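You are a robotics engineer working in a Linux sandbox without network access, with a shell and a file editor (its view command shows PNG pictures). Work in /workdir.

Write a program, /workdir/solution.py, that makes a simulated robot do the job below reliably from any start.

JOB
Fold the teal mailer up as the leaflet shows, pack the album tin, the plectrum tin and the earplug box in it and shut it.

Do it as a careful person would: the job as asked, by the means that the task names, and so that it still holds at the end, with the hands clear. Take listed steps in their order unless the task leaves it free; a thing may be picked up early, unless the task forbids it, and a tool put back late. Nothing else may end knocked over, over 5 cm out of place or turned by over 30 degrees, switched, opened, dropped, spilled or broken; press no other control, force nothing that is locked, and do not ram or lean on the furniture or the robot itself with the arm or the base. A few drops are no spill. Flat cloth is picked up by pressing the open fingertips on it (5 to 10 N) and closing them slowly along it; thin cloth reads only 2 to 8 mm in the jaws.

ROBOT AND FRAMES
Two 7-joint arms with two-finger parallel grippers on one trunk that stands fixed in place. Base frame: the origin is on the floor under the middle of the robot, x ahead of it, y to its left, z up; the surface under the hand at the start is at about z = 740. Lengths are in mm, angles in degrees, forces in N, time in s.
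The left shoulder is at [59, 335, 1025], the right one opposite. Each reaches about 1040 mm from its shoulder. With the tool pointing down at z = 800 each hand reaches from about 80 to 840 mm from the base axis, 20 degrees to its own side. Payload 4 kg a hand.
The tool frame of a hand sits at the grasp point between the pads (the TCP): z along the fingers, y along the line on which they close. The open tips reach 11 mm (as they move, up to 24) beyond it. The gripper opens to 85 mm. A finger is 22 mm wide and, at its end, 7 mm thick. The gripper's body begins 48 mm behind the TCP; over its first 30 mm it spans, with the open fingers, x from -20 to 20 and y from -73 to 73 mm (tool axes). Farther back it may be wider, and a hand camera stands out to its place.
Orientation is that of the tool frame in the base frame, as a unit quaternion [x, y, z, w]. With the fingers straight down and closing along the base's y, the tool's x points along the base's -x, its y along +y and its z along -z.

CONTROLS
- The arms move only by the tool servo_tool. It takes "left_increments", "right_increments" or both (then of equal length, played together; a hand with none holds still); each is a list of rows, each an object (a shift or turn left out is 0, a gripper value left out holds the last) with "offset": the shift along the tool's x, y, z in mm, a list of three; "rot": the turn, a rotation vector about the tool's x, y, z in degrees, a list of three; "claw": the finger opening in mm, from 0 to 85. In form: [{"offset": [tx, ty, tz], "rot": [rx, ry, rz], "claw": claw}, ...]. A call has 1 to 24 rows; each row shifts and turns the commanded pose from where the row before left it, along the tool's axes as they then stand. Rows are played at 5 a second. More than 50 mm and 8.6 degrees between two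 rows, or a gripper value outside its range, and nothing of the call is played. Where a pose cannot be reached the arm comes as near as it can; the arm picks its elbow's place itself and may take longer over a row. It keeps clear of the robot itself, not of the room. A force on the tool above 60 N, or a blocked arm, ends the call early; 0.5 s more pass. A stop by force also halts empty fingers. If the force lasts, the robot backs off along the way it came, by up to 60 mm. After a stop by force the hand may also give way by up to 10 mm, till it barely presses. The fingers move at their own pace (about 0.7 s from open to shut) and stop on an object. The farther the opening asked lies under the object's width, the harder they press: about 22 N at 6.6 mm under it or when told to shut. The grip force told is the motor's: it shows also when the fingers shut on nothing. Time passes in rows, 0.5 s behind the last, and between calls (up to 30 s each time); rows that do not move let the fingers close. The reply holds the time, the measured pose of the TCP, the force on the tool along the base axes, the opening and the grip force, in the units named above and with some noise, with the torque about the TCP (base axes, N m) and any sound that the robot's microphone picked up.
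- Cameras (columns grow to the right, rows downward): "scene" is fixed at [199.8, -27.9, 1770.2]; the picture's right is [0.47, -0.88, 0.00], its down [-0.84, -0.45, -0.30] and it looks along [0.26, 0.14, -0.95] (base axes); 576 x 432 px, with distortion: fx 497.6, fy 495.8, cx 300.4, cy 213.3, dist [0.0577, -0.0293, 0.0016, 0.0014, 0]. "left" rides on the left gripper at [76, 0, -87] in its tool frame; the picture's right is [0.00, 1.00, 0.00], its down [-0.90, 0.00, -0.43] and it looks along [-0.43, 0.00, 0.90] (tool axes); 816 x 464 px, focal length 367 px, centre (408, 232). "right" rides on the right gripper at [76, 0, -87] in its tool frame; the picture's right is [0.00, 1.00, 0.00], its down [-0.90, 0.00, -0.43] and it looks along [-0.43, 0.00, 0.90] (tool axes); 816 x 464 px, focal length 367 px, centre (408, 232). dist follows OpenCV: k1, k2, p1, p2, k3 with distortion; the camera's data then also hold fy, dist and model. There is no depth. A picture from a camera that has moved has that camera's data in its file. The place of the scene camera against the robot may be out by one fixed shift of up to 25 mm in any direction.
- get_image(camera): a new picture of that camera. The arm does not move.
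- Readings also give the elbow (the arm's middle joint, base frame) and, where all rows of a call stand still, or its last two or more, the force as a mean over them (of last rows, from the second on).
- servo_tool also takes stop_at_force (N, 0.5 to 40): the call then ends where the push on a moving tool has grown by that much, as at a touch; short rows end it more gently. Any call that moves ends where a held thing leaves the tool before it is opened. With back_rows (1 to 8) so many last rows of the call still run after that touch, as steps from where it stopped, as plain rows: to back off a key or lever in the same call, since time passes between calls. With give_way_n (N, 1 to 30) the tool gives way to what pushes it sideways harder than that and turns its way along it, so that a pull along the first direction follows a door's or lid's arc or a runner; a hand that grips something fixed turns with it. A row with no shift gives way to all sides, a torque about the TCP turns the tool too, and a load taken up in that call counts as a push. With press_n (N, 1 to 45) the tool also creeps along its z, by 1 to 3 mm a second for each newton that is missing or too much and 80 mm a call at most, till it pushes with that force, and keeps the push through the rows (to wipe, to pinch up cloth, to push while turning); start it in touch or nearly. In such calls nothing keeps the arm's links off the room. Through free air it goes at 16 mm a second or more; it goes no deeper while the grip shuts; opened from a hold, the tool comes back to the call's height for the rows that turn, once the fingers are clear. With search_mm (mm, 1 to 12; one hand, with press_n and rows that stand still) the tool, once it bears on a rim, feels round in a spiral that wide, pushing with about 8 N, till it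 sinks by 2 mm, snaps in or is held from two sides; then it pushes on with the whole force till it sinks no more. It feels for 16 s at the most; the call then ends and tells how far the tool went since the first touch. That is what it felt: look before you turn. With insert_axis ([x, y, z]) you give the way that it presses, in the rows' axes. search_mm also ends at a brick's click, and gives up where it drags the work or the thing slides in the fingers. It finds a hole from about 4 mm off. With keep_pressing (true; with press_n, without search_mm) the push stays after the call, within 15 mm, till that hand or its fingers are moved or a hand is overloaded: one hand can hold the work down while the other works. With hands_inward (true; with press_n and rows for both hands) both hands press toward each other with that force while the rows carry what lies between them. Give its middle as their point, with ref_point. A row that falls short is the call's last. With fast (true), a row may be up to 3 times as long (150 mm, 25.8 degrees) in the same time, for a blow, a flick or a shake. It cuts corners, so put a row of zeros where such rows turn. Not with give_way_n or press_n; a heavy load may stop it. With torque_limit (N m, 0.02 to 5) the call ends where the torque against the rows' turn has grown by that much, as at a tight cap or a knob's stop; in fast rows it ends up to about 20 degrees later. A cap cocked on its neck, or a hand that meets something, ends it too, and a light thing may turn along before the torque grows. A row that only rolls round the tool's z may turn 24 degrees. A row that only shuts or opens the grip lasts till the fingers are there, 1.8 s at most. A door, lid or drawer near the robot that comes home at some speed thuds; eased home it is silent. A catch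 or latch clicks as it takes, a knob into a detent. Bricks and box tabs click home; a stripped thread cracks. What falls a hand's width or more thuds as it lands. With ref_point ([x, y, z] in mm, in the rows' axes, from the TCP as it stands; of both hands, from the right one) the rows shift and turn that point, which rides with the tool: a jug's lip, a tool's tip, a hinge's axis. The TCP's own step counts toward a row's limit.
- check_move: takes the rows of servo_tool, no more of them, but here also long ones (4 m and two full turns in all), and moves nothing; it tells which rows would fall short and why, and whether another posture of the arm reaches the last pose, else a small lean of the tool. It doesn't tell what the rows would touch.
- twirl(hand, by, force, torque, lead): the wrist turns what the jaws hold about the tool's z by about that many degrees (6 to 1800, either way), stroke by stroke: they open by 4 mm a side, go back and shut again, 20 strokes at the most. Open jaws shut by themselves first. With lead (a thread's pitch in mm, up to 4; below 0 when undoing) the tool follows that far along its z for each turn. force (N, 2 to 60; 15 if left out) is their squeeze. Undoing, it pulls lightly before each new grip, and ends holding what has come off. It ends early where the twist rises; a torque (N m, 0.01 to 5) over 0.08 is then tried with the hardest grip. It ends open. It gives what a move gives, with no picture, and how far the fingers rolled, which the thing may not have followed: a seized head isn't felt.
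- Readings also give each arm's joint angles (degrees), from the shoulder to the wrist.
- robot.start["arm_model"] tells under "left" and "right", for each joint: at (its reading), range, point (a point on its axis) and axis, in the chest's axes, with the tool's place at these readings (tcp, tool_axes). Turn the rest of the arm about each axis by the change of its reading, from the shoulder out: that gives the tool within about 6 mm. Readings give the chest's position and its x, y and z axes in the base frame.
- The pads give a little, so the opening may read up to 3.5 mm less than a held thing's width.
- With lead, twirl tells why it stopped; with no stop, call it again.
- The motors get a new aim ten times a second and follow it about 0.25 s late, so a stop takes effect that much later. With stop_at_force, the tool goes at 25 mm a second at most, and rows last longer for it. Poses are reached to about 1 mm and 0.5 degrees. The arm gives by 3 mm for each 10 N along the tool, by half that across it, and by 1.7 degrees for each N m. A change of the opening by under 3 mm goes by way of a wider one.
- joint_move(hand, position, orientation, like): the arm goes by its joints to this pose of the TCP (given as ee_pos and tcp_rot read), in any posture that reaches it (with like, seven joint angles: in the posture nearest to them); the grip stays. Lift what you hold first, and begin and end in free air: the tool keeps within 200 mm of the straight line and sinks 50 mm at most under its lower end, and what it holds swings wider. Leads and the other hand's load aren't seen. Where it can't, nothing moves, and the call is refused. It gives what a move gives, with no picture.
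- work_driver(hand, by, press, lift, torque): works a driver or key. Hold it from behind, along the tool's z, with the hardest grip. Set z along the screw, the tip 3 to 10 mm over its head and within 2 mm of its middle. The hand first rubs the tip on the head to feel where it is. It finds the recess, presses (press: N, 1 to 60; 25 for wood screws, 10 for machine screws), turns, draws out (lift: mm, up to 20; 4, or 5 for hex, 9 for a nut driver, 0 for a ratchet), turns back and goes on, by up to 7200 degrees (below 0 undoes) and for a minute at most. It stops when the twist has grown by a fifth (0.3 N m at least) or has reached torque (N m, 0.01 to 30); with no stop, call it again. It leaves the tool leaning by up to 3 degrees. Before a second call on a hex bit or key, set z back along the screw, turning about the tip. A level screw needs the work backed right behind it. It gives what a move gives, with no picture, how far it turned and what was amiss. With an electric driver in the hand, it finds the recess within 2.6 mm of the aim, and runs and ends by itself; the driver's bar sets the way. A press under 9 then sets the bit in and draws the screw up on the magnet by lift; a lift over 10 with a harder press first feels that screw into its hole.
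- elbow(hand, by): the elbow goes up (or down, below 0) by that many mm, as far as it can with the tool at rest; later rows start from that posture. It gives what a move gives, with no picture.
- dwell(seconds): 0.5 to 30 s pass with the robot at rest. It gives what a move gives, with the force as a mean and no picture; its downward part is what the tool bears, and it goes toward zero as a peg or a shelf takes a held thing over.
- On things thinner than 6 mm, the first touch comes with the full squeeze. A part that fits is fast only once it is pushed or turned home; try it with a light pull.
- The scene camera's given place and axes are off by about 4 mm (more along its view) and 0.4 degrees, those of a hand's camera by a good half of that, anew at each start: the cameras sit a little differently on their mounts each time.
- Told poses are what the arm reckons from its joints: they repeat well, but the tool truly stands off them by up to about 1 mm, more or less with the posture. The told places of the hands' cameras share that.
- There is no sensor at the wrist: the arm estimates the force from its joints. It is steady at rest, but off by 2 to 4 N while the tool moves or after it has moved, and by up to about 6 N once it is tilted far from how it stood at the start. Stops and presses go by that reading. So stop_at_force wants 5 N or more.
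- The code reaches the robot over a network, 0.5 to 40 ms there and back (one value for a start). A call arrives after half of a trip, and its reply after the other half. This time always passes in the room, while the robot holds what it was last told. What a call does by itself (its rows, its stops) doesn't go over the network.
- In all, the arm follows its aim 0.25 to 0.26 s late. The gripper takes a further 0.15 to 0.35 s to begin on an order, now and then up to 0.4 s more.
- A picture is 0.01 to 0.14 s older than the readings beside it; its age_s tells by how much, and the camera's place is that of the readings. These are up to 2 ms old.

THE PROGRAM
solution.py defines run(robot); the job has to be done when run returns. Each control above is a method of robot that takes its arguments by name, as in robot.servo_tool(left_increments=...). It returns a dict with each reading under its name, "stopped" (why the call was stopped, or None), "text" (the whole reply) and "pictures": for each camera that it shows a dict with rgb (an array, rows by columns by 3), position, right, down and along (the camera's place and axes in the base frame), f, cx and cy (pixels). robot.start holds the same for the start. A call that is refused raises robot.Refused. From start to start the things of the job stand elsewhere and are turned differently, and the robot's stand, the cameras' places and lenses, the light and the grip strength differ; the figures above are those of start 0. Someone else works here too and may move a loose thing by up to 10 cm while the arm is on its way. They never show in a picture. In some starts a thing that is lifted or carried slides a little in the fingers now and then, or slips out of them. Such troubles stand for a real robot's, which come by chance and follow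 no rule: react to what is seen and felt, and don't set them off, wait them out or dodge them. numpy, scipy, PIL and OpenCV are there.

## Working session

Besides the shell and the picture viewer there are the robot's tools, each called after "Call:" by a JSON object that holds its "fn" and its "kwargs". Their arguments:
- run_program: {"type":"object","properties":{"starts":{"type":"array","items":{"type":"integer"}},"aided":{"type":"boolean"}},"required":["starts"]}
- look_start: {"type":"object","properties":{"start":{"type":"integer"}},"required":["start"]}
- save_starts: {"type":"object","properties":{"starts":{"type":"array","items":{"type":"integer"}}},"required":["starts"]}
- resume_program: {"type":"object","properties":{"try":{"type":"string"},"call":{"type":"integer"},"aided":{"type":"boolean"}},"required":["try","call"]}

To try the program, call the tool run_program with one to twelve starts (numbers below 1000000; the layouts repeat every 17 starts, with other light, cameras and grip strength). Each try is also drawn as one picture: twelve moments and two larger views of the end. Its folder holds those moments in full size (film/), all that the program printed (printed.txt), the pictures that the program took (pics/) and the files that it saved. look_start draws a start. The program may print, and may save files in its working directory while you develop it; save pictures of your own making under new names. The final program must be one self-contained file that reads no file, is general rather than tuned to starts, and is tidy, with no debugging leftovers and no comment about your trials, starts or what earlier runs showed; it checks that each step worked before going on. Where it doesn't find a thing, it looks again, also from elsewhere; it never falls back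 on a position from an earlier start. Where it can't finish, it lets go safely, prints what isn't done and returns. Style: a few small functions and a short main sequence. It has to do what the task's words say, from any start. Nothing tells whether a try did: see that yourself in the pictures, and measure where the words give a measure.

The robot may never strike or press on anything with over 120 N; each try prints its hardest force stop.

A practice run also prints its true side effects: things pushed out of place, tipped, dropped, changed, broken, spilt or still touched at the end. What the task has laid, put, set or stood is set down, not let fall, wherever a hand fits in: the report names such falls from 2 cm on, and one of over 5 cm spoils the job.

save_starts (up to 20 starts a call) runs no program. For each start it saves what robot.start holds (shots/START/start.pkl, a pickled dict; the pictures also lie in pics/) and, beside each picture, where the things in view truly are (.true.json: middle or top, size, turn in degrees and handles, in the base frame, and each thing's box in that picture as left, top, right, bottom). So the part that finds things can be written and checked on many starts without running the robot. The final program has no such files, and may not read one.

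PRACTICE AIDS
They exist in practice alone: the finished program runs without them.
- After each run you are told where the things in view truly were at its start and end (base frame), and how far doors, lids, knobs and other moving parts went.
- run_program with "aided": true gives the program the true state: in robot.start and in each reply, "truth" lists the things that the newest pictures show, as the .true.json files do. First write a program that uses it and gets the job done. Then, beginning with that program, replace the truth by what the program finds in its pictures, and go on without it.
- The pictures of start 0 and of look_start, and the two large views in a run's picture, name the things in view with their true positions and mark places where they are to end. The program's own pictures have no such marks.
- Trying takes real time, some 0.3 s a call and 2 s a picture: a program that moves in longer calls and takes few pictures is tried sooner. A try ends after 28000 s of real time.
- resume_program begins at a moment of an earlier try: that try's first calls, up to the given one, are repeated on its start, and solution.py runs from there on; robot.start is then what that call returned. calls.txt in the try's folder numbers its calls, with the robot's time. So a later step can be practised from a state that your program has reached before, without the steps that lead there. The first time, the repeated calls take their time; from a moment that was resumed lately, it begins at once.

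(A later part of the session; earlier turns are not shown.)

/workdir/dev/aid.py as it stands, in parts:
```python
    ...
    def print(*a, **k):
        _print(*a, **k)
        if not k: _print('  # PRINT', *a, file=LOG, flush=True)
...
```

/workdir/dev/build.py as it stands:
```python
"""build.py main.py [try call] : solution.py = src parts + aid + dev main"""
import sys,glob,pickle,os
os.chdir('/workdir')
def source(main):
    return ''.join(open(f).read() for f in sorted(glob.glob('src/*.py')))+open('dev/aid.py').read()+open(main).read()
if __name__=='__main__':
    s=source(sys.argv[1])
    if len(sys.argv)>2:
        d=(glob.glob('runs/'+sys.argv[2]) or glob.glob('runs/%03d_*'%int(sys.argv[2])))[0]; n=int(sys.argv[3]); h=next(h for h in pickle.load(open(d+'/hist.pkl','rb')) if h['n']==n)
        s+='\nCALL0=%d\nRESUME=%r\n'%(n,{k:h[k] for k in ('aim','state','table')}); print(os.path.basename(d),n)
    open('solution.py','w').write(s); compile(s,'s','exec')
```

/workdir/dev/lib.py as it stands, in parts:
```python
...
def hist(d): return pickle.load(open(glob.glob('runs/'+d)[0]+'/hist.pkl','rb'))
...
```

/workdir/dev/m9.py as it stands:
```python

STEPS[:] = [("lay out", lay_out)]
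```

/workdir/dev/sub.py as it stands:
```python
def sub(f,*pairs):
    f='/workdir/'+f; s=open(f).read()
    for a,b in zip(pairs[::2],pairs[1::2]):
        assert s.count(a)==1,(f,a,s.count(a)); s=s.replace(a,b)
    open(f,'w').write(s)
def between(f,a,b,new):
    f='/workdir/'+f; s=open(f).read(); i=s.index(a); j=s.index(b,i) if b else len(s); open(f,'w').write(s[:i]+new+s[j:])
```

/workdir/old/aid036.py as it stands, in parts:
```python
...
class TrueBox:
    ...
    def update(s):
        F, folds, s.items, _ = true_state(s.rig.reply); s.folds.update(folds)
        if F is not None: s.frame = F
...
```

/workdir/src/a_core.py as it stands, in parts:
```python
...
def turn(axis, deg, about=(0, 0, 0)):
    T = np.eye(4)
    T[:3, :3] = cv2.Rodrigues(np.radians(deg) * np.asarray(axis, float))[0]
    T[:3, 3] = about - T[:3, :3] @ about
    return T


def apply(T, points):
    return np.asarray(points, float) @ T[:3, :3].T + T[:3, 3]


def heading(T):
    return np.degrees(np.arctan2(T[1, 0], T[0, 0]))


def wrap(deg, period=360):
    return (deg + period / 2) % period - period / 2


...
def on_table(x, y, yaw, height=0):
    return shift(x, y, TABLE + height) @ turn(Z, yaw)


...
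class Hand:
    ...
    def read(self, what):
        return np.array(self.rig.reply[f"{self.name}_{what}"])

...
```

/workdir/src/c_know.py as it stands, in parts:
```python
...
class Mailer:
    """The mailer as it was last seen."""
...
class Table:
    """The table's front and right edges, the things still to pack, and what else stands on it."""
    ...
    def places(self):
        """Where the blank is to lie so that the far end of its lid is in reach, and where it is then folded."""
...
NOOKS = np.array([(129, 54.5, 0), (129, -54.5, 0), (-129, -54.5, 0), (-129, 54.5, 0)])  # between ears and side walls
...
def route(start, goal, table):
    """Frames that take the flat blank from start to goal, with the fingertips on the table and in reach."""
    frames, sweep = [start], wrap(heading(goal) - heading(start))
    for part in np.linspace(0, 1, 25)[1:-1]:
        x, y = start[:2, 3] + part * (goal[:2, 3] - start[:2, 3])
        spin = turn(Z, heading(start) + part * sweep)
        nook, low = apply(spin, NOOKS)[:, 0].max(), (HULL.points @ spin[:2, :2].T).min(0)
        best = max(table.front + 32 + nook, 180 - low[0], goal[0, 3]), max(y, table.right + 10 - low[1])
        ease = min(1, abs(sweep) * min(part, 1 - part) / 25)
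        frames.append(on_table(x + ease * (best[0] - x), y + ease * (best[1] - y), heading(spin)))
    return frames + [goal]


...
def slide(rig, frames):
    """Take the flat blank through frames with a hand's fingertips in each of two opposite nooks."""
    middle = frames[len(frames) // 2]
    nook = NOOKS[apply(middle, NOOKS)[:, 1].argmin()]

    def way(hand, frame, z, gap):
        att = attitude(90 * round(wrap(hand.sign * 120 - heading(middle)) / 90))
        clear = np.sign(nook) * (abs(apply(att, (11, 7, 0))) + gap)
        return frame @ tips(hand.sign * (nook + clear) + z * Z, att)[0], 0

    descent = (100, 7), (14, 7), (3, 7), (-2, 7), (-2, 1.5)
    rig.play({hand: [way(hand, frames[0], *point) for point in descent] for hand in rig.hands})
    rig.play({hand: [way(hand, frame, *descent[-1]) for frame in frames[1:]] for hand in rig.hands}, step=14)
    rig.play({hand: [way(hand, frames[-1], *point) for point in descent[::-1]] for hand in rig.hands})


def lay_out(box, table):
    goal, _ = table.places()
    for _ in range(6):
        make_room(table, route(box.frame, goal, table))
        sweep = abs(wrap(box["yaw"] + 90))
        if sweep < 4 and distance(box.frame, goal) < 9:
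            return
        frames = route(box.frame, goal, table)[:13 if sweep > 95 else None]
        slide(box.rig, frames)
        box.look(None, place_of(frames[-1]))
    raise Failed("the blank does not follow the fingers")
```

```bash
cd /workdir && python3 - <<'E'
exec(open('dev/sub.py').read())
sub('src/c_know.py','(3, 7), (-2, 7), (-2, 1.5)','(3, 7), (-1.5, 7), (-1.5, 1.5)','np.linspace(0, 1, 25)[1:-1]','np.linspace(0, 1, 49)[1:-1]','[:13 if sweep','[:25 if sweep',
'for frame in frames[1:]] for hand in rig.hands}, step=14)','for frame in frames[1:]] for hand in rig.hands})',
'"""Take the flat blank through frames with','"""Take the flat blank through frames, one to a row, with')
E
grep -n "for hand in\|holder:\|hand\.other:" src/[d-f]*.py | cut -c1-170; python3 - <<'E'
exec(open('/workdir/dev/ev.py').read().split("if __name__")[0])
for d in sorted(glob.glob('runs/0[56]*_start*')):
    if not os.path.exists(d+'/hist.pkl'): continue
    H=hist(d[5:]); h=next((h for h in H if h['where'][0]=='slide'),None)
    if h is None: continue
    box=Mailer(FakeRig); box.state=h['state']; t=Table(box); vars(t).update(pickle.loads(h['table']))
    fr=route(box.frame,t.places()[0],t); P=np.array([apply(f,NOOKS*1.1) for f in fr])
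    print(int(d.split('start')[1])%17,'%.0f'%np.linalg.norm(np.diff(P,axis=0),axis=2).max(),end='; ')
E
python3 dev/build.py dev/m9.py
```

```text
src/f_shut.py:37:    for hand in box.rig.hands:
16 8; 3 5; 5 32; 9 7; 3 5; 9 7; 3 6; 16 8; 8 8; 9 7; 7 14; 14 4; 7 14; 9 7; 11 6; 14 4; 15 3; 0 8; 1 2; 5 32; 9 7; 11 6; 14 4; 15 3; 16 8; 1 2; 5 32; 5 32; 5 32; 0 8; 5 32; 5 32; 
```

```bash
cd /workdir && sed -n 130,400p src/d_fold.py; cat src/f_shut.py
```

```text
def on_side(z, claw):
    return tips((80, -20, z), attitude(270, 0, -20), claw)


def hold_side(hand, frame):
    """Pinch a finished side wall from above and press it on the table."""
    hand.go(frame, [on_side(120, 45), on_side(50, 45)] + [on_side(48, 0)] * 4 + [on_side(43, 0), on_side(39, 0)])
    check(pinches(hand), "the fingers missed the side wall")


def fold_ear(hand, frame, end):
    """end is -1 for the front ear, 1 for the back one."""
    def behind(angle, gap=0, slant=0):
        c, s = np.cos(np.radians(angle)), np.sin(np.radians(angle))
        offset = gap + 1.3 + max(5.5 * abs(s) + 6.5 * abs(c), 10 * abs(c))
        att = turn(Z, end * np.interp(angle, (30, 90), (slant, 0))) @ attitude(180, 60)
        return tips((80 + 38 * c + offset * s, end * (55 - 38 * s + offset * c), 15.5), att)

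    def sweep(slant):
        start, _ = behind(0, 30, slant)
        return [(shift(60, 0, 30) @ start, 0), (start, 0)] + [behind(a, 0, slant) for a in np.linspace(0, 152, 13)]

    hand.go(frame, next((way for way in map(sweep, range(15, 0, -1)) if not hand.cramped(frame, way)), sweep(0)))
    hand.rig.wait(4)
    hand.go(frame, [behind(125), behind(100), behind(90, 30), (shift(0, 0, 30) @ behind(90, 75)[0], 0)])


def set_upright(box, hand, wall, end, least):
    """Nudge the front or back wall until its ear lies low enough for the side wall to roll over it."""
    def outside(x, y):
        return tips((x, end * y, 45), attitude(180, 76))

    for stop in (60, 57):
        if box[wall] > least:
            return
        hand.go(box.frame, [outside(150, 88)] + [outside(66, y) for y in (88, 72, 64, stop)])
        hand.rig.wait(1.5)
        hand.go(box.frame, [outside(66, 85), outside(165, 85)])
        box.look(hand)


def astride(rolled):
    """One fingertip outside the upright outer wall, the other on the inner wall, rolled over by so much."""
    top = min(90, 0.8 * rolled)
    pose = panel_poses(np.eye(4), {"right wall": 90, "right top": top, "right inner": rolled - top})["right inner"]
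    upper = apply(pose, (161.2 + np.interp(rolled, (60, 80), (20, 16)), -10, 0))
    lean = np.interp(rolled, (60, 130), (62, 40))
    claw = (85 - upper[0]) / np.cos(np.radians(lean))
    return tips(upper - np.interp(rolled, (90, 120), (0, 5)) * Z, attitude(270, lean), claw, y=claw / 2)


def raise_side(hand, frame):
    """Stand the outer wall up and break the two creases above it."""
    crease = frame @ turn(Z, 90 * hand.sign) @ shift(0, -83.3, 0)
    ridge = crease @ shift(0, 0, 76)
    lift_panel(hand, crease, 149.5, 90, 88)
    hand.go(ridge, [at_edge(58, a, 90) for a in np.linspace(105, 190, 8)])
    hand.rig.wait(2)
    hand.go(ridge, [at_edge(r, a, 90, claw=62) for r, a in ((58, 190), (58, 160), (58, 130), (58, 100), (100, 70), (170, 35))])


def roll_side(hand, frame):
    """Roll the inner wall over, draw its foot along the floor to the slots and press the tabs home."""
    def over_wall(claw, z, lean=0):
        return tips((85 - max(claw, 9.5) / 2, -10, z), attitude(270, lean), claw)

    (T, claw), clicks = astride(60), hand.rig.clicks
    hand.go(frame, [(shift(130, 0, -10) @ T, claw)])
    hand.go(frame, [(shift(60, 0, -8) @ T, claw), (T, claw)], step=20)
    hand.go(frame, [astride(a) for a in (70, 85, 100, 115, 130)] + [over_wall(34, 33, 20), over_wall(34, 22), over_wall(34, 12)], step=8)
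    hand.go(frame, [over_wall(claw, z) for claw, z in ((27, 12), (21, 12), (15, 14), (9, 15), (5, 15)) for _ in range(2)])
    for _ in range(2):
        hand.rig.play({hand: [(hand.pose(), 15)] * 4})
        hand.go(frame, [over_wall(15, 33)] + [over_wall(0, 33)] * 3)
        hand.go(frame, [over_wall(0, 20)], step=4)
        if hand.rig.clicks > clicks:
            break
    hand.draw_back(30, 70)
    hand.go(frame, [tips((77.5, -10, z), attitude(270)) for z in (100, 100, 100, 100, 82, 76, 71, 66, 62, 62, 62, 66, 72, 80, 140)])


def fold_side(box, table, side):
    hand = getattr(box.rig, side)
    if box.locked(side):
        return
    if box.locked(hand.other.name):
        hold_side(hand.other, box.frame)
    else:
        hold_back(hand.other, box.frame, box["back"])
    box.look(hand)
    if box[f"{side} wall"] < 20:
        for end, ear in ((-1, f"{side} front ear"), (1, f"{side} back ear")):
            if box[ear] < 75:
                fold_ear(hand, box.frame, end)
                box.look(hand, {ear: 86})
                check(box[ear] > 70, f"the {ear} does not stay folded")
        set_upright(box, hand, "back", 1, 86.3)
        set_upright(box, hand, "front", -1, 88.5 if box.locked(hand.other.name) else 86.3)
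        raise_side(hand, box.frame)
        box.look(hand, {f"{side} wall": 48, f"{side} top": 52})
        check(box[f"{side} wall"] > 25, f"the {side} wall did not come up")
    roll_side(hand, box.frame)
    hand.other.draw_back()
    box.look(None, {f"{side} wall": 90, f"{side} top": 90, f"{side} inner": 90})
    check(box.locked(side), f"the {side} wall's tabs are not in their slots")


# ---------------------------------------------------------------- shutting

def lid_pose(lid, flap=0):
    """The poses of the lid and of its flap, the lid leaning forward from upright by so much."""
    poses = panel_poses(np.eye(4), {"back": 90, "lid": lid, "flap": flap})
    return poses["lid"], poses["flap"]


def crease_flap(hand, frame, lid, flap):
    def on_flap(lid, flap, claw, x=38):
        return lid_pose(lid, flap)[1] @ tips((x, 269, CARD / 2), attitude(270, 90))[0] @ turn(Z, 180), claw

    hand.go(frame, [on_flap(lid, flap, 70, 150), on_flap(lid, flap, 70)] + [on_flap(lid, flap, 0)] * 4)
    hand.go(frame, [on_flap(8, flap, 0)] * 4 + [on_flap(-12, a, 0) for a in np.linspace(flap, 106, 14)])
    hand.rig.wait(2)
    hand.go(frame, [on_flap(-12, a, 0) for a in (95, 85, 75, 62)] + [on_flap(-12, 62, 50)] * 3 + [on_flap(-12, 62, 50, 170)])


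def fold_wing(hand, frame, lid):
    """Push a wing round with one finger, then squeeze it against the lid with the other finger behind that."""
    def behind(angle, gap=0, out=0):
        c, s = np.cos(np.radians(angle)), np.sin(np.radians(angle))
        offset = gap + 1.3 + 3.5 * s + 8 * max(c, 0)
        claw = 70 if angle < 100 else 42 * s + np.interp(angle, (100, 140), (25, 3))
        T, _ = tips((42 * c + offset * s + out, offset * c - 42 * s, 36), attitude(180, 76), claw, y=-claw / 2)
        return shift(72.1, 54, 72.3) @ turn(X, lid) @ T, claw

    hand.go(frame, [behind(0, 20, 70), behind(0, 20)] + [behind(a) for a in (*np.linspace(0, 160, 17), 160)])
    hand.rig.wait(4)
    hand.go(frame, [behind(a) for a in (145, 130, 115, 100, 90)] + [behind(90, 80)])


def prepare_lid(box, table):
    """Fold the tuck flap and then both wings, with the other hand holding the box."""
    for hand in box.rig.hands:
        wing = f"{hand.name} wing"
        if box[wing] > 87:
            continue
        hold_side(hand.other, box.frame)
        box.look(hand)
        if box["flap"] < 35 and box[wing] < 25:
            crease_flap(hand, box.frame, box.lid, box["flap"])
            box.look(hand, {"flap": 57, "lid": -12})
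            check(box["flap"] > 35, "the tuck flap does not stay folded")
        fold_wing(hand, box.frame, box.lid)
        hand.other.draw_back()
        box.look(None, {wing: 93})
        check(box[wing] > 85, f"the {wing} does not stay folded")


def pin_ridge(hand, frame):
    hand.go(frame, [tips((x, -8, z), attitude(180, 84), 50, x=-11) for x, z in ((150, 110), (79.5, 88), (79.5, 76), (79.5, 63))])


def over_corner(lid, flap, on_flap, on_lid):
    """One fingertip on the outside of the flap and the other behind the lid, each so far from the crease between them."""
    lid_T, flap_T = lid_pose(lid, flap)
    front = apply(flap_T, (0, 229.5 + on_flap, 0))
    _, back, up = apply(lid_T, (0, 229.5 - on_lid, 0)) - front
    claw = np.hypot(back, up)
    return tips(front, attitude(0, 0, -np.degrees(np.arctan2(up, back))), claw, y=claw / 2)


def on_lid(lid, lean=0):
    return tips(apply(lid_pose(lid)[0], (0, 229.5 - 48, 0)), attitude(0, 0, -lean), 76, y=-38)


def tuck_flap(box, hand):
    """Keep the flap bent under while the lid goes down, so that it passes inside the front wall. Tells whether it did."""
    def behind_flap(angle, lean, up=0):
        att = attitude(0, 0, -lean - max(box.lid, 0) / 2)
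        return tips(apply(lid_pose(box.lid, angle)[1], (0, 229.5 + 44, 0)) + up * Z, att, 66, y=33)

    hand.go(box.frame, [behind_flap(box["flap"] - 15, 0, up) for up in (45, 0)])
    way = [behind_flap(angle, lean) for angle, lean in ((70, -4), (90, -8), (106, -12))]
    lids = (-20, 20, 40, 50, 60, 66, 72)
    stages = ((108, 44, 16), (112, 44, 22), (115, 44, 30), (116, 42, 35), (116, 38, 41), (115, 31, 45), (111, 22, 48))
    for lid in (box.lid, box.lid, *(lid for lid in (0, *lids[1:]) if lid > box.lid)):
        way.append(over_corner(lid, *(np.interp(lid, lids, values) for values in zip(*stages))))
    return not hand.go(box.frame, way + [on_lid(73, 4)] * 2, step=10, stop_at_force=18)


def shut_lid(box, table):
    hand, holder = box.rig.left, box.rig.right
    pin_ridge(holder, box.frame)
    box.look(hand)
    hand.go(box.frame, [(shift(150, 0, 290) @ attitude(camera), 66) for camera in (120, 10)])
    if box.lid >= 70:
        hand.go(box.frame, [(shift(0, 0, 40) @ on_lid(70)[0], 76)])
    if box.lid >= 70 or tuck_flap(box, hand):
        hand.go(box.frame, [on_lid(lid) for lid in (82, 88, 97)], step=10, stop_at_force=18)
        box.rig.wait(8)
    box.rig.play({hand: [(shift(0, 0, z) @ hand.aim, 76) for z in (4, 10, 30)]}, step=15)
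    hand.go(box.frame, [(shift(x, 0, 280) @ attitude(camera), 76) for x, camera in ((0, 0), (150, 120))])
    lift_off(holder)
    box.look(holder, {"lid": 91, "flap": 88}, {"lid": 70, "flap": 106}, {"lid": 28, "flap": 67})
    check(box.lid > 84 and box["flap"] > 80, "the lid does not stay shut")
```

Call:
{"fn": "run_program", "kwargs": {"starts": [1042,1025,1008], "aided": true}}

```text
start 1042: the program ran to its end; ended at 110 s after 51 calls; force stops 0; side effects: none; picture: runs/065_start1042/film.png
truly, at the start (base frame, mm): teal mailer middle [606.0, 45.0, 741.0], turned 84.0 degrees; album tin middle [472.0, 372.0, 748.0], turned -73.0 degrees; teal mailer inside top [602.0, 45.0, 743.0], turned 84.0 degrees; plectrum tin middle [631.0, 377.0, 748.0], turned 129.0 degrees; earplug box middle [405.0, -175.0, 748.0], turned -42.0 degrees; teal mailer left inner wall middle [587.0, -151.0, 741.0], turned to 0.0 degrees (shut 90.0, open 0.0); teal mailer left wall top middle [591.0, -112.0, 741.0], turned to 0.0 degrees (shut 90.0, open 0.0); teal mailer left back ear middle [509.0, -50.0, 741.0], turned to 0.0 degrees (shut 90.0, open 0.0); teal mailer left outer wall middle [595.0, -74.0, 741.0], turned to -0.0 degrees (shut 90.0, open 0.0); teal mailer left lid wing middle [421.0, -36.0, 741.0], turned to 0.0 degrees (shut 90.0, open 0.0); teal mailer left front ear middle [684.0, -67.0, 741.0], turned to -0.0 degrees (shut 90.0, open 0.0); teal mailer back wall middle [517.0, 53.0, 741.0], turned to -0.0 degrees (shut 90.0, open 0.0); teal mailer lid middle [430.0, 62.0, 741.0], turned to -0.0 degrees (shut 90.0, open 0.0); teal mailer front wall middle [695.0, 36.0, 741.0], turned to 0.0 degrees (shut 90.0, open 0.0); key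 switch middle [537.0, -395.0, 754.0], turned -90.0 degrees; key switch middle [487.0, -395.0, 754.0], turned -90.0 degrees
truly, at the end (base frame, mm): teal mailer middle [397.0, -39.0, 742.0], turned -88.0 degrees; album tin middle [469.0, 437.0, 748.0], turned -180.0 degrees; teal mailer inside top [401.0, -38.0, 743.0], turned -88.0 degrees; plectrum tin middle [631.0, 377.0, 748.0], turned 129.0 degrees; earplug box middle [691.0, -254.0, 748.0], turned -1.0 degrees; teal mailer left inner wall middle [390.0, 157.0, 742.0], turned to 0.1 degrees (shut 90.0, open 0.0); teal mailer right inner wall middle [403.0, -235.0, 742.0], turned to 0.0 degrees (shut 90.0, open 0.0); teal mailer left wall top middle [391.0, 119.0, 742.0], turned to 0.1 degrees (shut 90.0, open 0.0); teal mailer right wall top middle [402.0, -196.0, 742.0], turned to 0.1 degrees (shut 90.0, open 0.0); key switch middle [487.0, -395.0, 754.0], turned -90.0 degrees; teal mailer left outer wall middle [393.0, 80.0, 742.0], turned to 0.0 degrees (shut 90.0, open 0.0); key switch middle [487.0, -425.0, 754.0], turned -90.0 degrees; teal mailer right outer wall middle [400.0, -158.0, 742.0], turned to 0.0 degrees (shut 90.0, open 0.0); teal mailer right front ear middle [312.0, -145.0, 742.0], turned to 0.2 degrees (shut 90.0, open 0.0); teal mailer left front ear middle [305.0, 62.0, 742.0], turned to 0.0 degrees (shut 90.0, open 0.0); key switch middle [487.0, -455.0, 754.0], turned -90.0 degrees
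truly, parts that move: teal mailer left inner wall turns from 90 (shut) to 0 (open) degrees: 0 at the start, 0 to 0.1 on the way, 0.1 at the end; teal mailer left wall top turns from 90 (shut) to 0 (open) degrees: 0 at the start, 0 to 0.1 on the way, 0.1 at the end; teal mailer left back ear turns from 90 (shut) to 0 (open) degrees: 0 at the start, 0 to 0.1 on the way, 0 at the end; teal mailer left outer wall turns from 90 (shut) to 0 (open) degrees: -0 at the start, -0 to -0 on the way, 0 at the end; teal mailer left lid wing turns from 90 (shut) to 0 (open) degrees: 0 at the start, 0 to 0.1 on the way, 0.1 at the end; teal mailer left front ear turns from 90 (shut) to 0 (open) degrees: -0 at the start, -0 to -0 on the way, 0 at the end; teal mailer back wall turns from 90 (shut) to 0 (open) degrees: -0 at the start, -0 to -0 on the way, -0 at the end; teal mailer lid turns from 90 (shut) to 0 (open) degrees: -0 at the start, -0 to -0 on the way, 0 at the end
The mailer is folded, packed and shut.

start 1025: the program ran to its end; ended at 125 s after 57 calls; force stops 0; side effects: none; picture: runs/065_start1025/film.png
truly, at the start (base frame, mm): teal mailer middle [606.0, 45.0, 741.0], turned 84.0 degrees; album tin middle [472.0, 372.0, 748.0], turned -73.0 degrees; teal mailer inside top [602.0, 45.0, 743.0], turned 84.0 degrees; plectrum tin middle [631.0, 377.0, 748.0], turned 129.0 degrees; earplug box middle [405.0, -175.0, 748.0], turned -42.0 degrees; teal mailer left lid wing middle [421.0, -36.0, 741.0], turned to 0.0 degrees (shut 90.0, open 0.0); teal mailer left back ear middle [509.0, -50.0, 741.0], turned to 0.0 degrees (shut 90.0, open 0.0); teal mailer lid middle [430.0, 62.0, 741.0], turned to -0.0 degrees (shut 90.0, open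 0.0); teal mailer back wall middle [517.0, 53.0, 741.0], turned to -0.0 degrees (shut 90.0, open 0.0); teal mailer left outer wall middle [595.0, -74.0, 741.0], turned to -0.0 degrees (shut 90.0, open 0.0); teal mailer left wall top middle [591.0, -112.0, 741.0], turned to 0.0 degrees (shut 90.0, open 0.0); teal mailer left inner wall middle [587.0, -151.0, 741.0], turned to 0.0 degrees (shut 90.0, open 0.0); teal mailer tuck flap middle [346.0, 70.0, 741.0], turned to -0.0 degrees (shut 90.0, open 0.0); teal mailer right lid wing middle [440.0, 160.0, 741.0], turned to 0.0 degrees (shut 90.0, open 0.0); teal mailer right back ear middle [529.0, 157.0, 741.0], turned to 0.0 degrees (shut 90.0, open 0.0); teal mailer left front ear middle [684.0, -67.0, 741.0], turned to -0.0 degrees (shut 90.0, open 0.0)
truly, at the end (base frame, mm): teal mailer middle [395.0, -40.0, 742.0], turned -89.0 degrees; album tin middle [474.0, 436.0, 748.0], turned -180.0 degrees; teal mailer inside top [399.0, -40.0, 743.0], turned -89.0 degrees; plectrum tin middle [631.0, 377.0, 748.0], turned 129.0 degrees; earplug box middle [694.0, -253.0, 748.0], turned 0.0 degrees; teal mailer left inner wall middle [391.0, 156.0, 742.0], turned to 0.0 degrees (shut 90.0, open 0.0); teal mailer right inner wall middle [399.0, -236.0, 742.0], turned to 0.0 degrees (shut 90.0, open 0.0); teal mailer left wall top middle [392.0, 118.0, 742.0], turned to 0.0 degrees (shut 90.0, open 0.0); teal mailer right wall top middle [399.0, -198.0, 742.0], turned to -0.0 degrees (shut 90.0, open 0.0); key switch middle [487.0, -395.0, 754.0], turned -90.0 degrees; teal mailer left outer wall middle [392.0, 79.0, 741.0], turned to -0.0 degrees (shut 90.0, open 0.0); key switch middle [487.0, -425.0, 754.0], turned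 -90.0 degrees; teal mailer right outer wall middle [398.0, -159.0, 742.0], turned to 0.0 degrees (shut 90.0, open 0.0); teal mailer right front ear middle [309.0, -146.0, 741.0], turned to 0.0 degrees (shut 90.0, open 0.0); teal mailer left front ear middle [305.0, 62.0, 742.0], turned to 0.1 degrees (shut 90.0, open 0.0); key switch middle [487.0, -455.0, 754.0], turned -90.0 degrees
truly, parts that move: teal mailer left lid wing turns from 90 (shut) to 0 (open) degrees: 0 at the start, 0 to 0 on the way, 0 at the end; teal mailer left back ear turns from 90 (shut) to 0 (open) degrees: 0 at the start, 0 to 0 on the way, 0 at the end; teal mailer lid turns from 90 (shut) to 0 (open) degrees: -0 at the start, -0 to -0 on the way, 0 at the end; teal mailer back wall turns from 90 (shut) to 0 (open) degrees: -0 at the start, -0 to -0 on the way, -0 at the end; teal mailer left outer wall turns from 90 (shut) to 0 (open) degrees: -0 at the start, -0 to -0 on the way, -0 at the end; teal mailer left wall top turns from 90 (shut) to 0 (open) degrees: 0 at the start, 0 to 0 on the way, 0 at the end; teal mailer left inner wall turns from 90 (shut) to 0 (open) degrees: 0 at the start, 0 to 0 on the way, 0 at the end; teal mailer tuck flap turns from 90 (shut) to 0 (open) degrees: -0 at the start, -0 to -0 on the way, 0 at the end
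The mailer is folded, packed and shut.

start 1008: the program ran to its end; ended at 139 s after 57 calls; force stops 0; side effects: none; picture: runs/065_start1008/film.png
truly, at the start (base frame, mm): teal mailer middle [606.0, 44.0, 741.0], turned 84.0 degrees; album tin middle [472.0, 372.0, 748.0], turned -73.0 degrees; teal mailer inside top [602.0, 45.0, 743.0], turned 84.0 degrees; plectrum tin middle [631.0, 377.0, 748.0], turned 129.0 degrees; earplug box middle [405.0, -175.0, 748.0], turned -42.0 degrees; teal mailer left back ear middle [509.0, -51.0, 741.0], turned to 0.0 degrees (shut 90.0, open 0.0); teal mailer left wall top middle [591.0, -113.0, 741.0], turned to 0.0 degrees (shut 90.0, open 0.0); teal mailer left outer wall middle [595.0, -74.0, 741.0], turned to -0.0 degrees (shut 90.0, open 0.0); teal mailer left inner wall middle [587.0, -151.0, 741.0], turned to 0.0 degrees (shut 90.0, open 0.0); teal mailer left lid wing middle [421.0, -36.0, 741.0], turned to 0.0 degrees (shut 90.0, open 0.0); teal mailer right inner wall middle [625.0, 240.0, 741.0], turned to 0.0 degrees (shut 90.0, open 0.0); teal mailer left front ear middle [684.0, -68.0, 741.0], turned to -0.0 degrees (shut 90.0, open 0.0); teal mailer back wall middle [517.0, 53.0, 741.0], turned to -0.0 degrees (shut 90.0, open 0.0); teal mailer right wall top middle [622.0, 202.0, 741.0], turned to 0.0 degrees (shut 90.0, open 0.0); teal mailer right back ear middle [529.0, 156.0, 741.0], turned to 0.0 degrees (shut 90.0, open 0.0); teal mailer lid middle [430.0, 62.0, 741.0], turned to -0.0 degrees (shut 90.0, open 0.0)
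truly, at the end (base frame, mm): teal mailer middle [396.0, -40.0, 742.0], turned -89.0 degrees; album tin middle [474.0, 437.0, 748.0], turned -179.0 degrees; teal mailer inside top [400.0, -40.0, 743.0], turned -89.0 degrees; plectrum tin middle [631.0, 377.0, 748.0], turned 129.0 degrees; earplug box middle [696.0, -253.0, 748.0], turned 0.0 degrees; teal mailer left inner wall middle [392.0, 156.0, 742.0], turned to 0.0 degrees (shut 90.0, open 0.0); teal mailer right inner wall middle [400.0, -236.0, 742.0], turned to 0.1 degrees (shut 90.0, open 0.0); teal mailer left wall top middle [392.0, 118.0, 742.0], turned to 0.1 degrees (shut 90.0, open 0.0); teal mailer right wall top middle [399.0, -198.0, 742.0], turned to -0.1 degrees (shut 90.0, open 0.0); key switch middle [487.0, -395.0, 754.0], turned -90.0 degrees; teal mailer left outer wall middle [393.0, 79.0, 742.0], turned to -0.0 degrees (shut 90.0, open 0.0); key switch middle [487.0, -425.0, 754.0], turned -90.0 degrees; teal mailer right outer wall middle [399.0, -159.0, 742.0], turned to 0.0 degrees (shut 90.0, open 0.0); teal mailer right front ear middle [310.0, -146.0, 742.0], turned to 0.0 degrees (shut 90.0, open 0.0); teal mailer left front ear middle [306.0, 62.0, 742.0], turned to 0.5 degrees (shut 90.0, open 0.0); key switch middle [487.0, -455.0, 754.0], turned -90.0 degrees
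truly, parts that move: teal mailer left back ear turns from 90 (shut) to 0 (open) degrees: 0 at the start, 0 to 0.1 on the way, 0 at the end; teal mailer left wall top turns from 90 (shut) to 0 (open) degrees: 0 at the start, 0 to 0.1 on the way, 0.1 at the end; teal mailer left outer wall turns from 90 (shut) to 0 (open) degrees: -0 at the start, -0 to -0 on the way, -0 at the end; teal mailer left inner wall turns from 90 (shut) to 0 (open) degrees: 0 at the start, 0 to 0.1 on the way, 0 at the end; teal mailer left lid wing turns from 90 (shut) to 0 (open) degrees: 0 at the start, 0 to 0 on the way, 0 at the end; teal mailer right inner wall turns from 90 (shut) to 0 (open) degrees: 0 at the start, 0 to 0.1 on the way, 0.1 at the end; teal mailer left front ear turns from 90 (shut) to 0 (open) degrees: -0 at the start, -0 to 0.5 on the way, 0.5 at the end; teal mailer back wall turns from 90 (shut) to 0 (open) degrees: -0 at the start, -0 to -0 on the way, -0 at the end
The mailer is folded, packed and shut.
```

```bash
cd /workdir && python3 dev/slides.py 065; grep -h "slide" runs/065_start10{42,25}/log.txt | cut -c1-200
```

```text
8
[[ 1.1 -0.7 -0.8 -0.5 -0.6 -1.5 -2.1]
 [ 1.1 -0.6 -0.7 -0.4 -0.4 -1.1 -1.5]
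 [ 1.2 -0.2  0.   0.   0.1  0.1  1.8]
 [19.2  0.1  0.2  2.4  0.2  6.6  2.5]
 [20.3  0.1  0.2  2.9  0.3 10.5  3.2]]
065_start1008 -87 18.7 -0.0 -0.0 3.0 0.1 -0.9 2.1
065_start1008 -53 1.1 0.1 -0.3 0.2 0.1 -0.6 1.6
065_start1008 -54 1.2 0.1 0.1 0.4 0.1 -1.5 3.3
065_start1025 -87 20.4 -0.7 0.1 2.1 -0.0 -0.3 2.0
065_start1025 -53 1.1 -0.4 0.2 -0.5 0.1 0.5 1.9
065_start1025 -55 1.3 -0.5 0.2 -0.3 0.3 1.5 1.3
065_start1042 -87 1.1 -0.2 -0.8 -0.2 -0.6 4.8 -1.2
065_start1042 -88 2.0 -0.1 -0.6 -0.2 -0.3 10.9 -2.2
39 74s slide L [142.5 64.1 -0.2] e [0.7 1.0 1.3] w 0.0 F [2.5 0.8 4.8] R [-136.7 -67.3 -0.8] e [0.4 0.1 0.7] w 0.0 F [-0.9 -1.2 -1.2]
40 79s slide L [143.1 61.6 -0.2] e [-1.7 0.9 1.3] w 0.0 F [-0.9 5.0 6.8] R [-136.0 -66.1 -0.6] e [-0.1 -0.2 0.9] w 0.0 F [1.2 -2.8 1.9] BOX [471.0 3.3 -2.0 0.0]
41 81s slide L [148.7 65.3 99.0] e [-1.6 -1.4 -1.0] w 0.0 F [-0.2 0.5 0.1] R [-141.1 -72.0 100.5] e [0.2 -0.6 0.5] w 0.0 F [-0.1 1.1 -0.3]
45 93s slide L [-140.8 69.2 -0.1] e [-3.0 2.3 1.4] w 0.0 F [-3.5 3.9 10.9] R [141.9 -63.0 -0.6] e [0.6 -0.3 0.9] w 0.0 F [0.8 -2.3 -2.2]
46 99s slide L [-136.5 66.4 -0.1] e [-1.9 -2.9 1.4] w 0.0 F [-4.1 -4.2 9.1] R [140.8 -68.6 -0.1] e [0.1 -0.1 1.4] w 0.0 F [1.0 0.6 -1.1] BOX [471.1 -16.6 -44.4 0.0]
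47 104s slide L [-136.1 66.3 -0.2] e [-2.6 -0.8 1.3] w 0.0 F [-5.9 -2.0 9.9] R [141.2 -72.7 -0.3] e [0.2 -0.4 1.2] w 0.0 F [3.5 1.1 1.3] BOX [396.5 -38.1 -88.0 0.0]
48 106s slide L [-138.8 72.1 99.6] e [0.5 -0.6 -0.4] w 0.0 F [0.3 0.7 -1.0] R [146.1 -77.9 100.5] e [0.3 -0.0 0.5] w 0.0 F [-0.1 -0.1 -2.3]
39 72s slide L [140.9 63.3 -0.7] e [-0.7 1.2 0.8] w 0.0 F [0.5 0.2 -0.3] R [-137.3 -68.8 0.1] e [0.1 -0.9 1.6] w 0.0 F [-1.0 -1.8 2.0]
40 77s slide L [160.1 -37.4 2.1] e [-0.6 1.1 3.6] w 0.0 F [0.6 4.3 7.8] R [-146.8 -67.6 -0.0] e [-0.9 -0.7 1.5] w 0.0 F [-1.3 -2.6 3.3] BOX [457.0 48.1 16.9 0.0]
41 79s slide L [164.3 -35.3 101.1] e [-0.8 0.3 1.1] w 0.0 F [0.7 -0.6 0.0] R [-156.0 -69.5 100.6] e [-0.4 -0.2 0.6] w 0.0 F [-0.4 0.0 -1.0] BOX [459.4 48.6 17.2 0.0]
45 92s slide L [-138.4 66.6 -0.4] e [-0.9 -0.6 1.1] w 0.0 F [0.3 0.2 0.5] R [136.8 -68.3 0.2] e [0.3 0.2 1.7] w 0.0 F [0.3 -1.0 1.9]
46 97s slide L [-136.2 67.1 -0.5] e [-0.6 -0.4 1.0] w 0.0 F [-1.0 -1.2 1.6] R [136.0 -74.2 0.1] e [-0.3 -1.2 1.6] w 0.0 F [0.8 2.4 2.1] BOX [483.5 6.2 -35.2 0.0]
47 99s slide L [-140.9 72.0 101.3] e [0.0 -1.1 1.3] w 0.0 F [1.1 0.8 -0.9] R [141.1 -79.0 100.8] e [-0.7 -0.7 0.8] w 0.0 F [-0.4 -0.8 -0.3]
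51 108s slide L [-136.9 66.3 -0.5] e [0.2 -0.8 1.0] w 0.0 F [-0.5 0.7 1.5] R [142.0 -63.1 0.2] e [0.0 -0.3 1.7] w 0.0 F [2.6 -0.7 1.3]
52 114s slide L [-136.1 66.7 -0.4] e [-0.2 -0.9 1.1] w 0.0 F [-0.9 0.5 0.9] R [141.0 -69.4 0.2] e [0.6 -0.9 1.7] w 0.0 F [1.4 1.2 3.9] BOX [455.8 -15.7 -61.3 0.0]
53 119s slide L [-135.9 66.5 -0.3] e [0.3 -0.2 1.2] w 0.0 F [-1.3 0.4 1.1] R [140.8 -69.5 0.3] e [0.8 -0.2 1.8] w 0.0 F [0.7 2.9 3.8] BOX [395.3 -40.0 -88.7 0.0]
54 121s slide L [-141.3 72.6 101.4] e [0.2 -0.1 1.4] w 0.0 F [-0.2 0.6 0.6] R [145.4 -75.0 100.8] e [0.1 -0.3 0.8] w 0.0 F [-0.1 -0.4 -1.2]
```

```bash
cd /workdir && cat src/e_pack.py
```

```text
# ---------------------------------------------------------------- moving and packing the things

def hand_for(box, pose):
    return box.rig.left if pose[1, 3] > box["y"] / 2 else box.rig.right


def over_item(hand, top, width, height, lean):
    """The hand so far above its grasp of a thing. It leans to its camera, and as it must to keep the wrist in reach."""
    if not 25 < hand.sign * heading(top) % 360 <= 205:
        top = top @ turn(Z, 180)
    homeward = (hand.shoulder - top[:2, 3]) @ top[:2, :2] - (5.3 * lean, 0)
    far = np.linalg.norm(homeward)
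    stretch = far - np.clip(far, *np.sqrt(np.square((262, 718)) - (height + 40) ** 2))
    out, back = (lean, 0) + unit(homeward) * stretch / 5.3
    return top @ tips((0, 0, height + 3 + abs(back) / 2.6 + abs(out) / 15 - ITEM_HEIGHT), attitude(0, out, back), width)[0]


def holds(hand, name):
    return abs(hand.read("gripper_width") - ITEMS[name][1]) < 3


def stand_clear(table, name, gap):
    """If a thing lies within so much of the folded mailer, nudge it off with that and draw back. Tells whether it did."""
    box, home = table.box, table.places()[1]
    x, y, _ = apply(np.linalg.inv(box.frame), table.items[name][:3, 3])
    if not (box.locked("left") and abs(x) < 85 + gap and -125 < y < 230):
        return False
    hand = box.rig.left if x > 0 else box.rig.right
    box.look()
    hold_side(hand, box.frame)
    for frame in (box.frame, home @ shift(-60 * hand.sign, 0, 0), home @ shift(60 * hand.sign, 0, 0)):
        hand.go(frame, [on_side(48, 0)], step=8)
    hand.draw_back()
    box.look(None, place_of(frame))
    table.items[name] = frame @ shift(-235 * hand.sign, y, ITEM_HEIGHT) @ turn(Z, -90)
    return True


def tip_over(box, hand, pose):
    """Brush toward the mailer across a thing that stands on its edge."""
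    way = 48 * np.sign((box.frame - pose)[:3, 3] @ pose[:3, 1])
    stroke = (-way, 100), (-way, 20), (way, 20), (way, 100)
    box.rig.play({hand: [(over_item(hand, pose @ shift(0, y, 0), 0, height, 0), 0) for y, height in stroke]}, step=15)


def close_in(table, name):
    """Look at a thing from close by, and see to it that it lies flat and free. Gives the hand above it and its views."""
    rig = table.box.rig
    for aside in (0, 0, 30, -30, 60, -60):
        near = table.items[name]
        hand = hand_for(table.box, near)
        if distance(hand.other.aim, near) < 300:
            rig.park(hand.other)
        views = rig.views({hand: over_item(hand, near @ shift(0, aside, 0), 50, 170, 0)})
        top = table.spot(views, name, near, 220)
        seen = table.stray(views, name) if top is None else top
        table.items[name] = near if seen is None else seen
        if stand_clear(table, name, 125 if top is None else 100):
            continue
        if top is not None:
            return hand, views
        if seen is None:
            table.survey()
        elif distance(seen, near) < 25:
            tip_over(table.box, hand, seen)
    raise Failed(f"the {name} cannot be made out")


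def still_there(table, name, views, hand):
    """Whether a thing's place looks, from just above it, as it did in earlier views."""
    before, now = (cv2.GaussianBlur(top_view(v, table.box.state, table.items[name], 60, 1, "without_teal"), (0, 0), 1.5)
                   for v in (views, [hand.rig.view(hand)]))
    score, moved = best_matches(now, cv2.getRectSubPix(before, np.add(ITEMS[name][:2], 8), (60, 60)), 1, [0])[0]
    return score > 0.5 and distance(moved, np.eye(4)) < 7


def pick(table, name, lean):
    """Lift a thing. Gives the hand, and the pose of the thing's top in its frame."""
    rig, width = table.box.rig, ITEMS[name][1]
    for attempt in range(4):
        hand, views = close_in(table, name)
        top, wide = table.items[name], width + 26
        above, near, grasp = (over_item(hand, top, width, height, lean) for height in (70, 22, 0))
        rig.play({hand: [(above, wide), (near, wide), (near, wide)]})
        if attempt > 1 or still_there(table, name, views, hand):
            rig.play({hand: [(grasp, wide - 6)]}, stop_at_force=10)
        if distance(hand.pose(), grasp) < 7:
            rig.play({hand: [(grasp, claw) for claw in (width + 8, width, width - 6.5, width - 6.5, width - 6.5)]})
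        if holds(hand, name):
            rig.play({hand: [(shift(0, 0, 8) @ grasp, hand.claw), (above, hand.claw)]}, step=25)
        if holds(hand, name):
            pitch = np.degrees(np.arctan2(-grasp[2, 0], -grasp[2, 2]))
            return hand, np.linalg.inv(tips((0, 0, apply(grasp, tip_reach(width) * Z)[2] - top[2, 3]), attitude(0, pitch), width)[0])
        hand.draw_back(85, 40)
    raise Failed(f"the {name} cannot be picked up")


def put(hand, name, grasp, start):
    """Lower a held thing from so high, and let go if it gets down."""
    rig, wide = hand.rig, ITEMS[name][1] + 8
    rig.play({hand: [(shift(0, 0, start) @ grasp, hand.claw)]}, step=30)
    rig.play({hand: [(shift(0, 0, -1) @ grasp, hand.claw)]}, stop_at_force=9)
    if not holds(hand, name) or distance(hand.pose(), grasp) > 38:
        return False
    rig.play({hand: [(shift(0, 0, z) @ hand.aim, wide) for z in (0, 0, 0, 0, 5, start + 20)]}, step=25)
    return True


def move_item(table, name, top):
    table.box.rig.park(*table.box.rig.hands)
    hand, grip = pick(table, name, 0)
    check(put(hand, name, top @ np.linalg.inv(grip), 50), f"the {name} was not set down")
    table.items[name] = top


def seen_grip(hand, state, name, grip):
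    """How a held thing now sits in the fingers, in which it may have slid or turned."""
    view, pose = hand.rig.view(hand), hand.pose()
    fits = []
    for pitch in range(-24, 25, 4):
        turned = turn(Y, pitch, (0, 0, 15)) @ grip
        plan = top_view([view], state, pose @ turned, 75, 0.75, "without_teal")
        score, slid = best_matches(plan, item_pattern(name, 0.75, -3), 0.75, (0, 180))[0]
        fits.append((score - abs(pitch) / 400, turned @ shift(slid[0, 3], 0, 0)))
    score, seen = max(fits, key=lambda fit: fit[0])
    return seen if score > 0.48 and distance(seen, grip) > 4.5 else grip


def seen_inside(table, hand, name):
    """Whether more of a thing's colour, or of the grey of its underside, shows in the mailer than at the first look for it."""
    box, colour = table.box, ITEMS[name][2]
    for _ in range(2):
        frame = box.frame
        views = box.rig.views({hand: frame @ shift(0, -20, 170) @ attitude(270, 8)})
        box.look()
        if distance(frame, box.frame) < 12:
            break
    plan = top_view(views, box.state, box.frame @ shift(0, 0, 30), 70, 2)[14:-14]
    misfits = np.array([np.ptp(plan - tone, axis=2) for tone in (colour, SHADOW, TEAL, *(ITEMS[n][2] for n in table.packed))])
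    likes = ([misfits[0], misfits[:2].min(0)] < misfits.min(0) + 0.03) & ((plan - colour).mean(2) > -1)
    areas = np.array([cv2.erode(np.uint8(like), np.ones((5, 5))).sum() for like in likes])
    return any(areas > 1.15 * table.shown.setdefault(name, areas) + 60)


def lay_inside(table, hand, name, grip):
    """Lay a held thing on the floor of the mailer, or on those packed before it. Tells whether it got there in the fingers."""
    box = table.box
    top = box.frame @ shift(0, 2, CARD + ITEM_HEIGHT * (sum(table.packed.values()) + 1)) @ turn(Z, -90)
    depth = TABLE + 108 - top[2, 3]
    way = [(hand.aim, hand.claw), *hand.place(box.frame, [(shift(200, -15, 125) @ attitude(270), hand.claw)]),
           (shift(0, 0, depth) @ top @ np.linalg.inv(grip), hand.claw)]
    box.rig.play({hand: way[1:]}, step=30)
    laid = holds(hand, name) and put(hand, name, top @ np.linalg.inv(seen_grip(hand, box.state, name, grip)), depth)
    if holds(hand, name):
        box.rig.play({hand: way[::-1]}, step=30)
        put(hand, name, shift(0, 0, -70) @ hand.aim, 70)
    elif not laid:
        table.items[name] = box.frame @ shift(190 * hand.sign, -20, ITEM_HEIGHT) @ turn(Z, -90)  # where to look for it first
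    return laid


def pack(box, table, name):
    laid = False
    if not seen_inside(table, hand_for(box, table.items[name]), name):
        hand, grip = pick(table, name, 8)
        aimed_at = box.frame
        laid = lay_inside(table, hand, name, grip)
        seen = seen_inside(table, hand, name)
        check(seen or (laid and distance(aimed_at, box.frame) < 25), f"the {name} did not get into the mailer")
    table.packed[name] = laid  # what slipped in may lie beside the pile
    del table.items[name]
```

```bash
cd /workdir && python3 - <<'E'
exec(open('dev/sub.py').read())
sub('src/c_know.py','np.linspace(0, 1, 49)[1:-1]','np.linspace(0, 1, 500)',
'''        frames.append(on_table(x + ease * (best[0] - x), y + ease * (best[1] - y), heading(spin)))
''','''        frame = on_table(x + ease * (best[0] - x), y + ease * (best[1] - y), heading(spin))
        if np.linalg.norm(apply(frame - frames[-1], NOOKS), axis=1).max() > 7:
            frames.append(frame)
''','"""Frames that take the flat blank from start to goal, with','"""Frames, a short step apart, that take the flat blank from start to goal with',
'frames = route(box.frame, goal, table)[:25 if sweep > 95 else None]','frames = [frame for frame in route(box.frame, goal, table) if sweep < 95 or abs(wrap(heading(frame) + 90)) > sweep / 2]',
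'''    middle = frames[len(frames) // 2]
''','''    middle = turn(Z, heading(frames[0] + frames[-1]))
''')
E
python3 dev/build.py dev/m9.py
```

```text
(no output)
```

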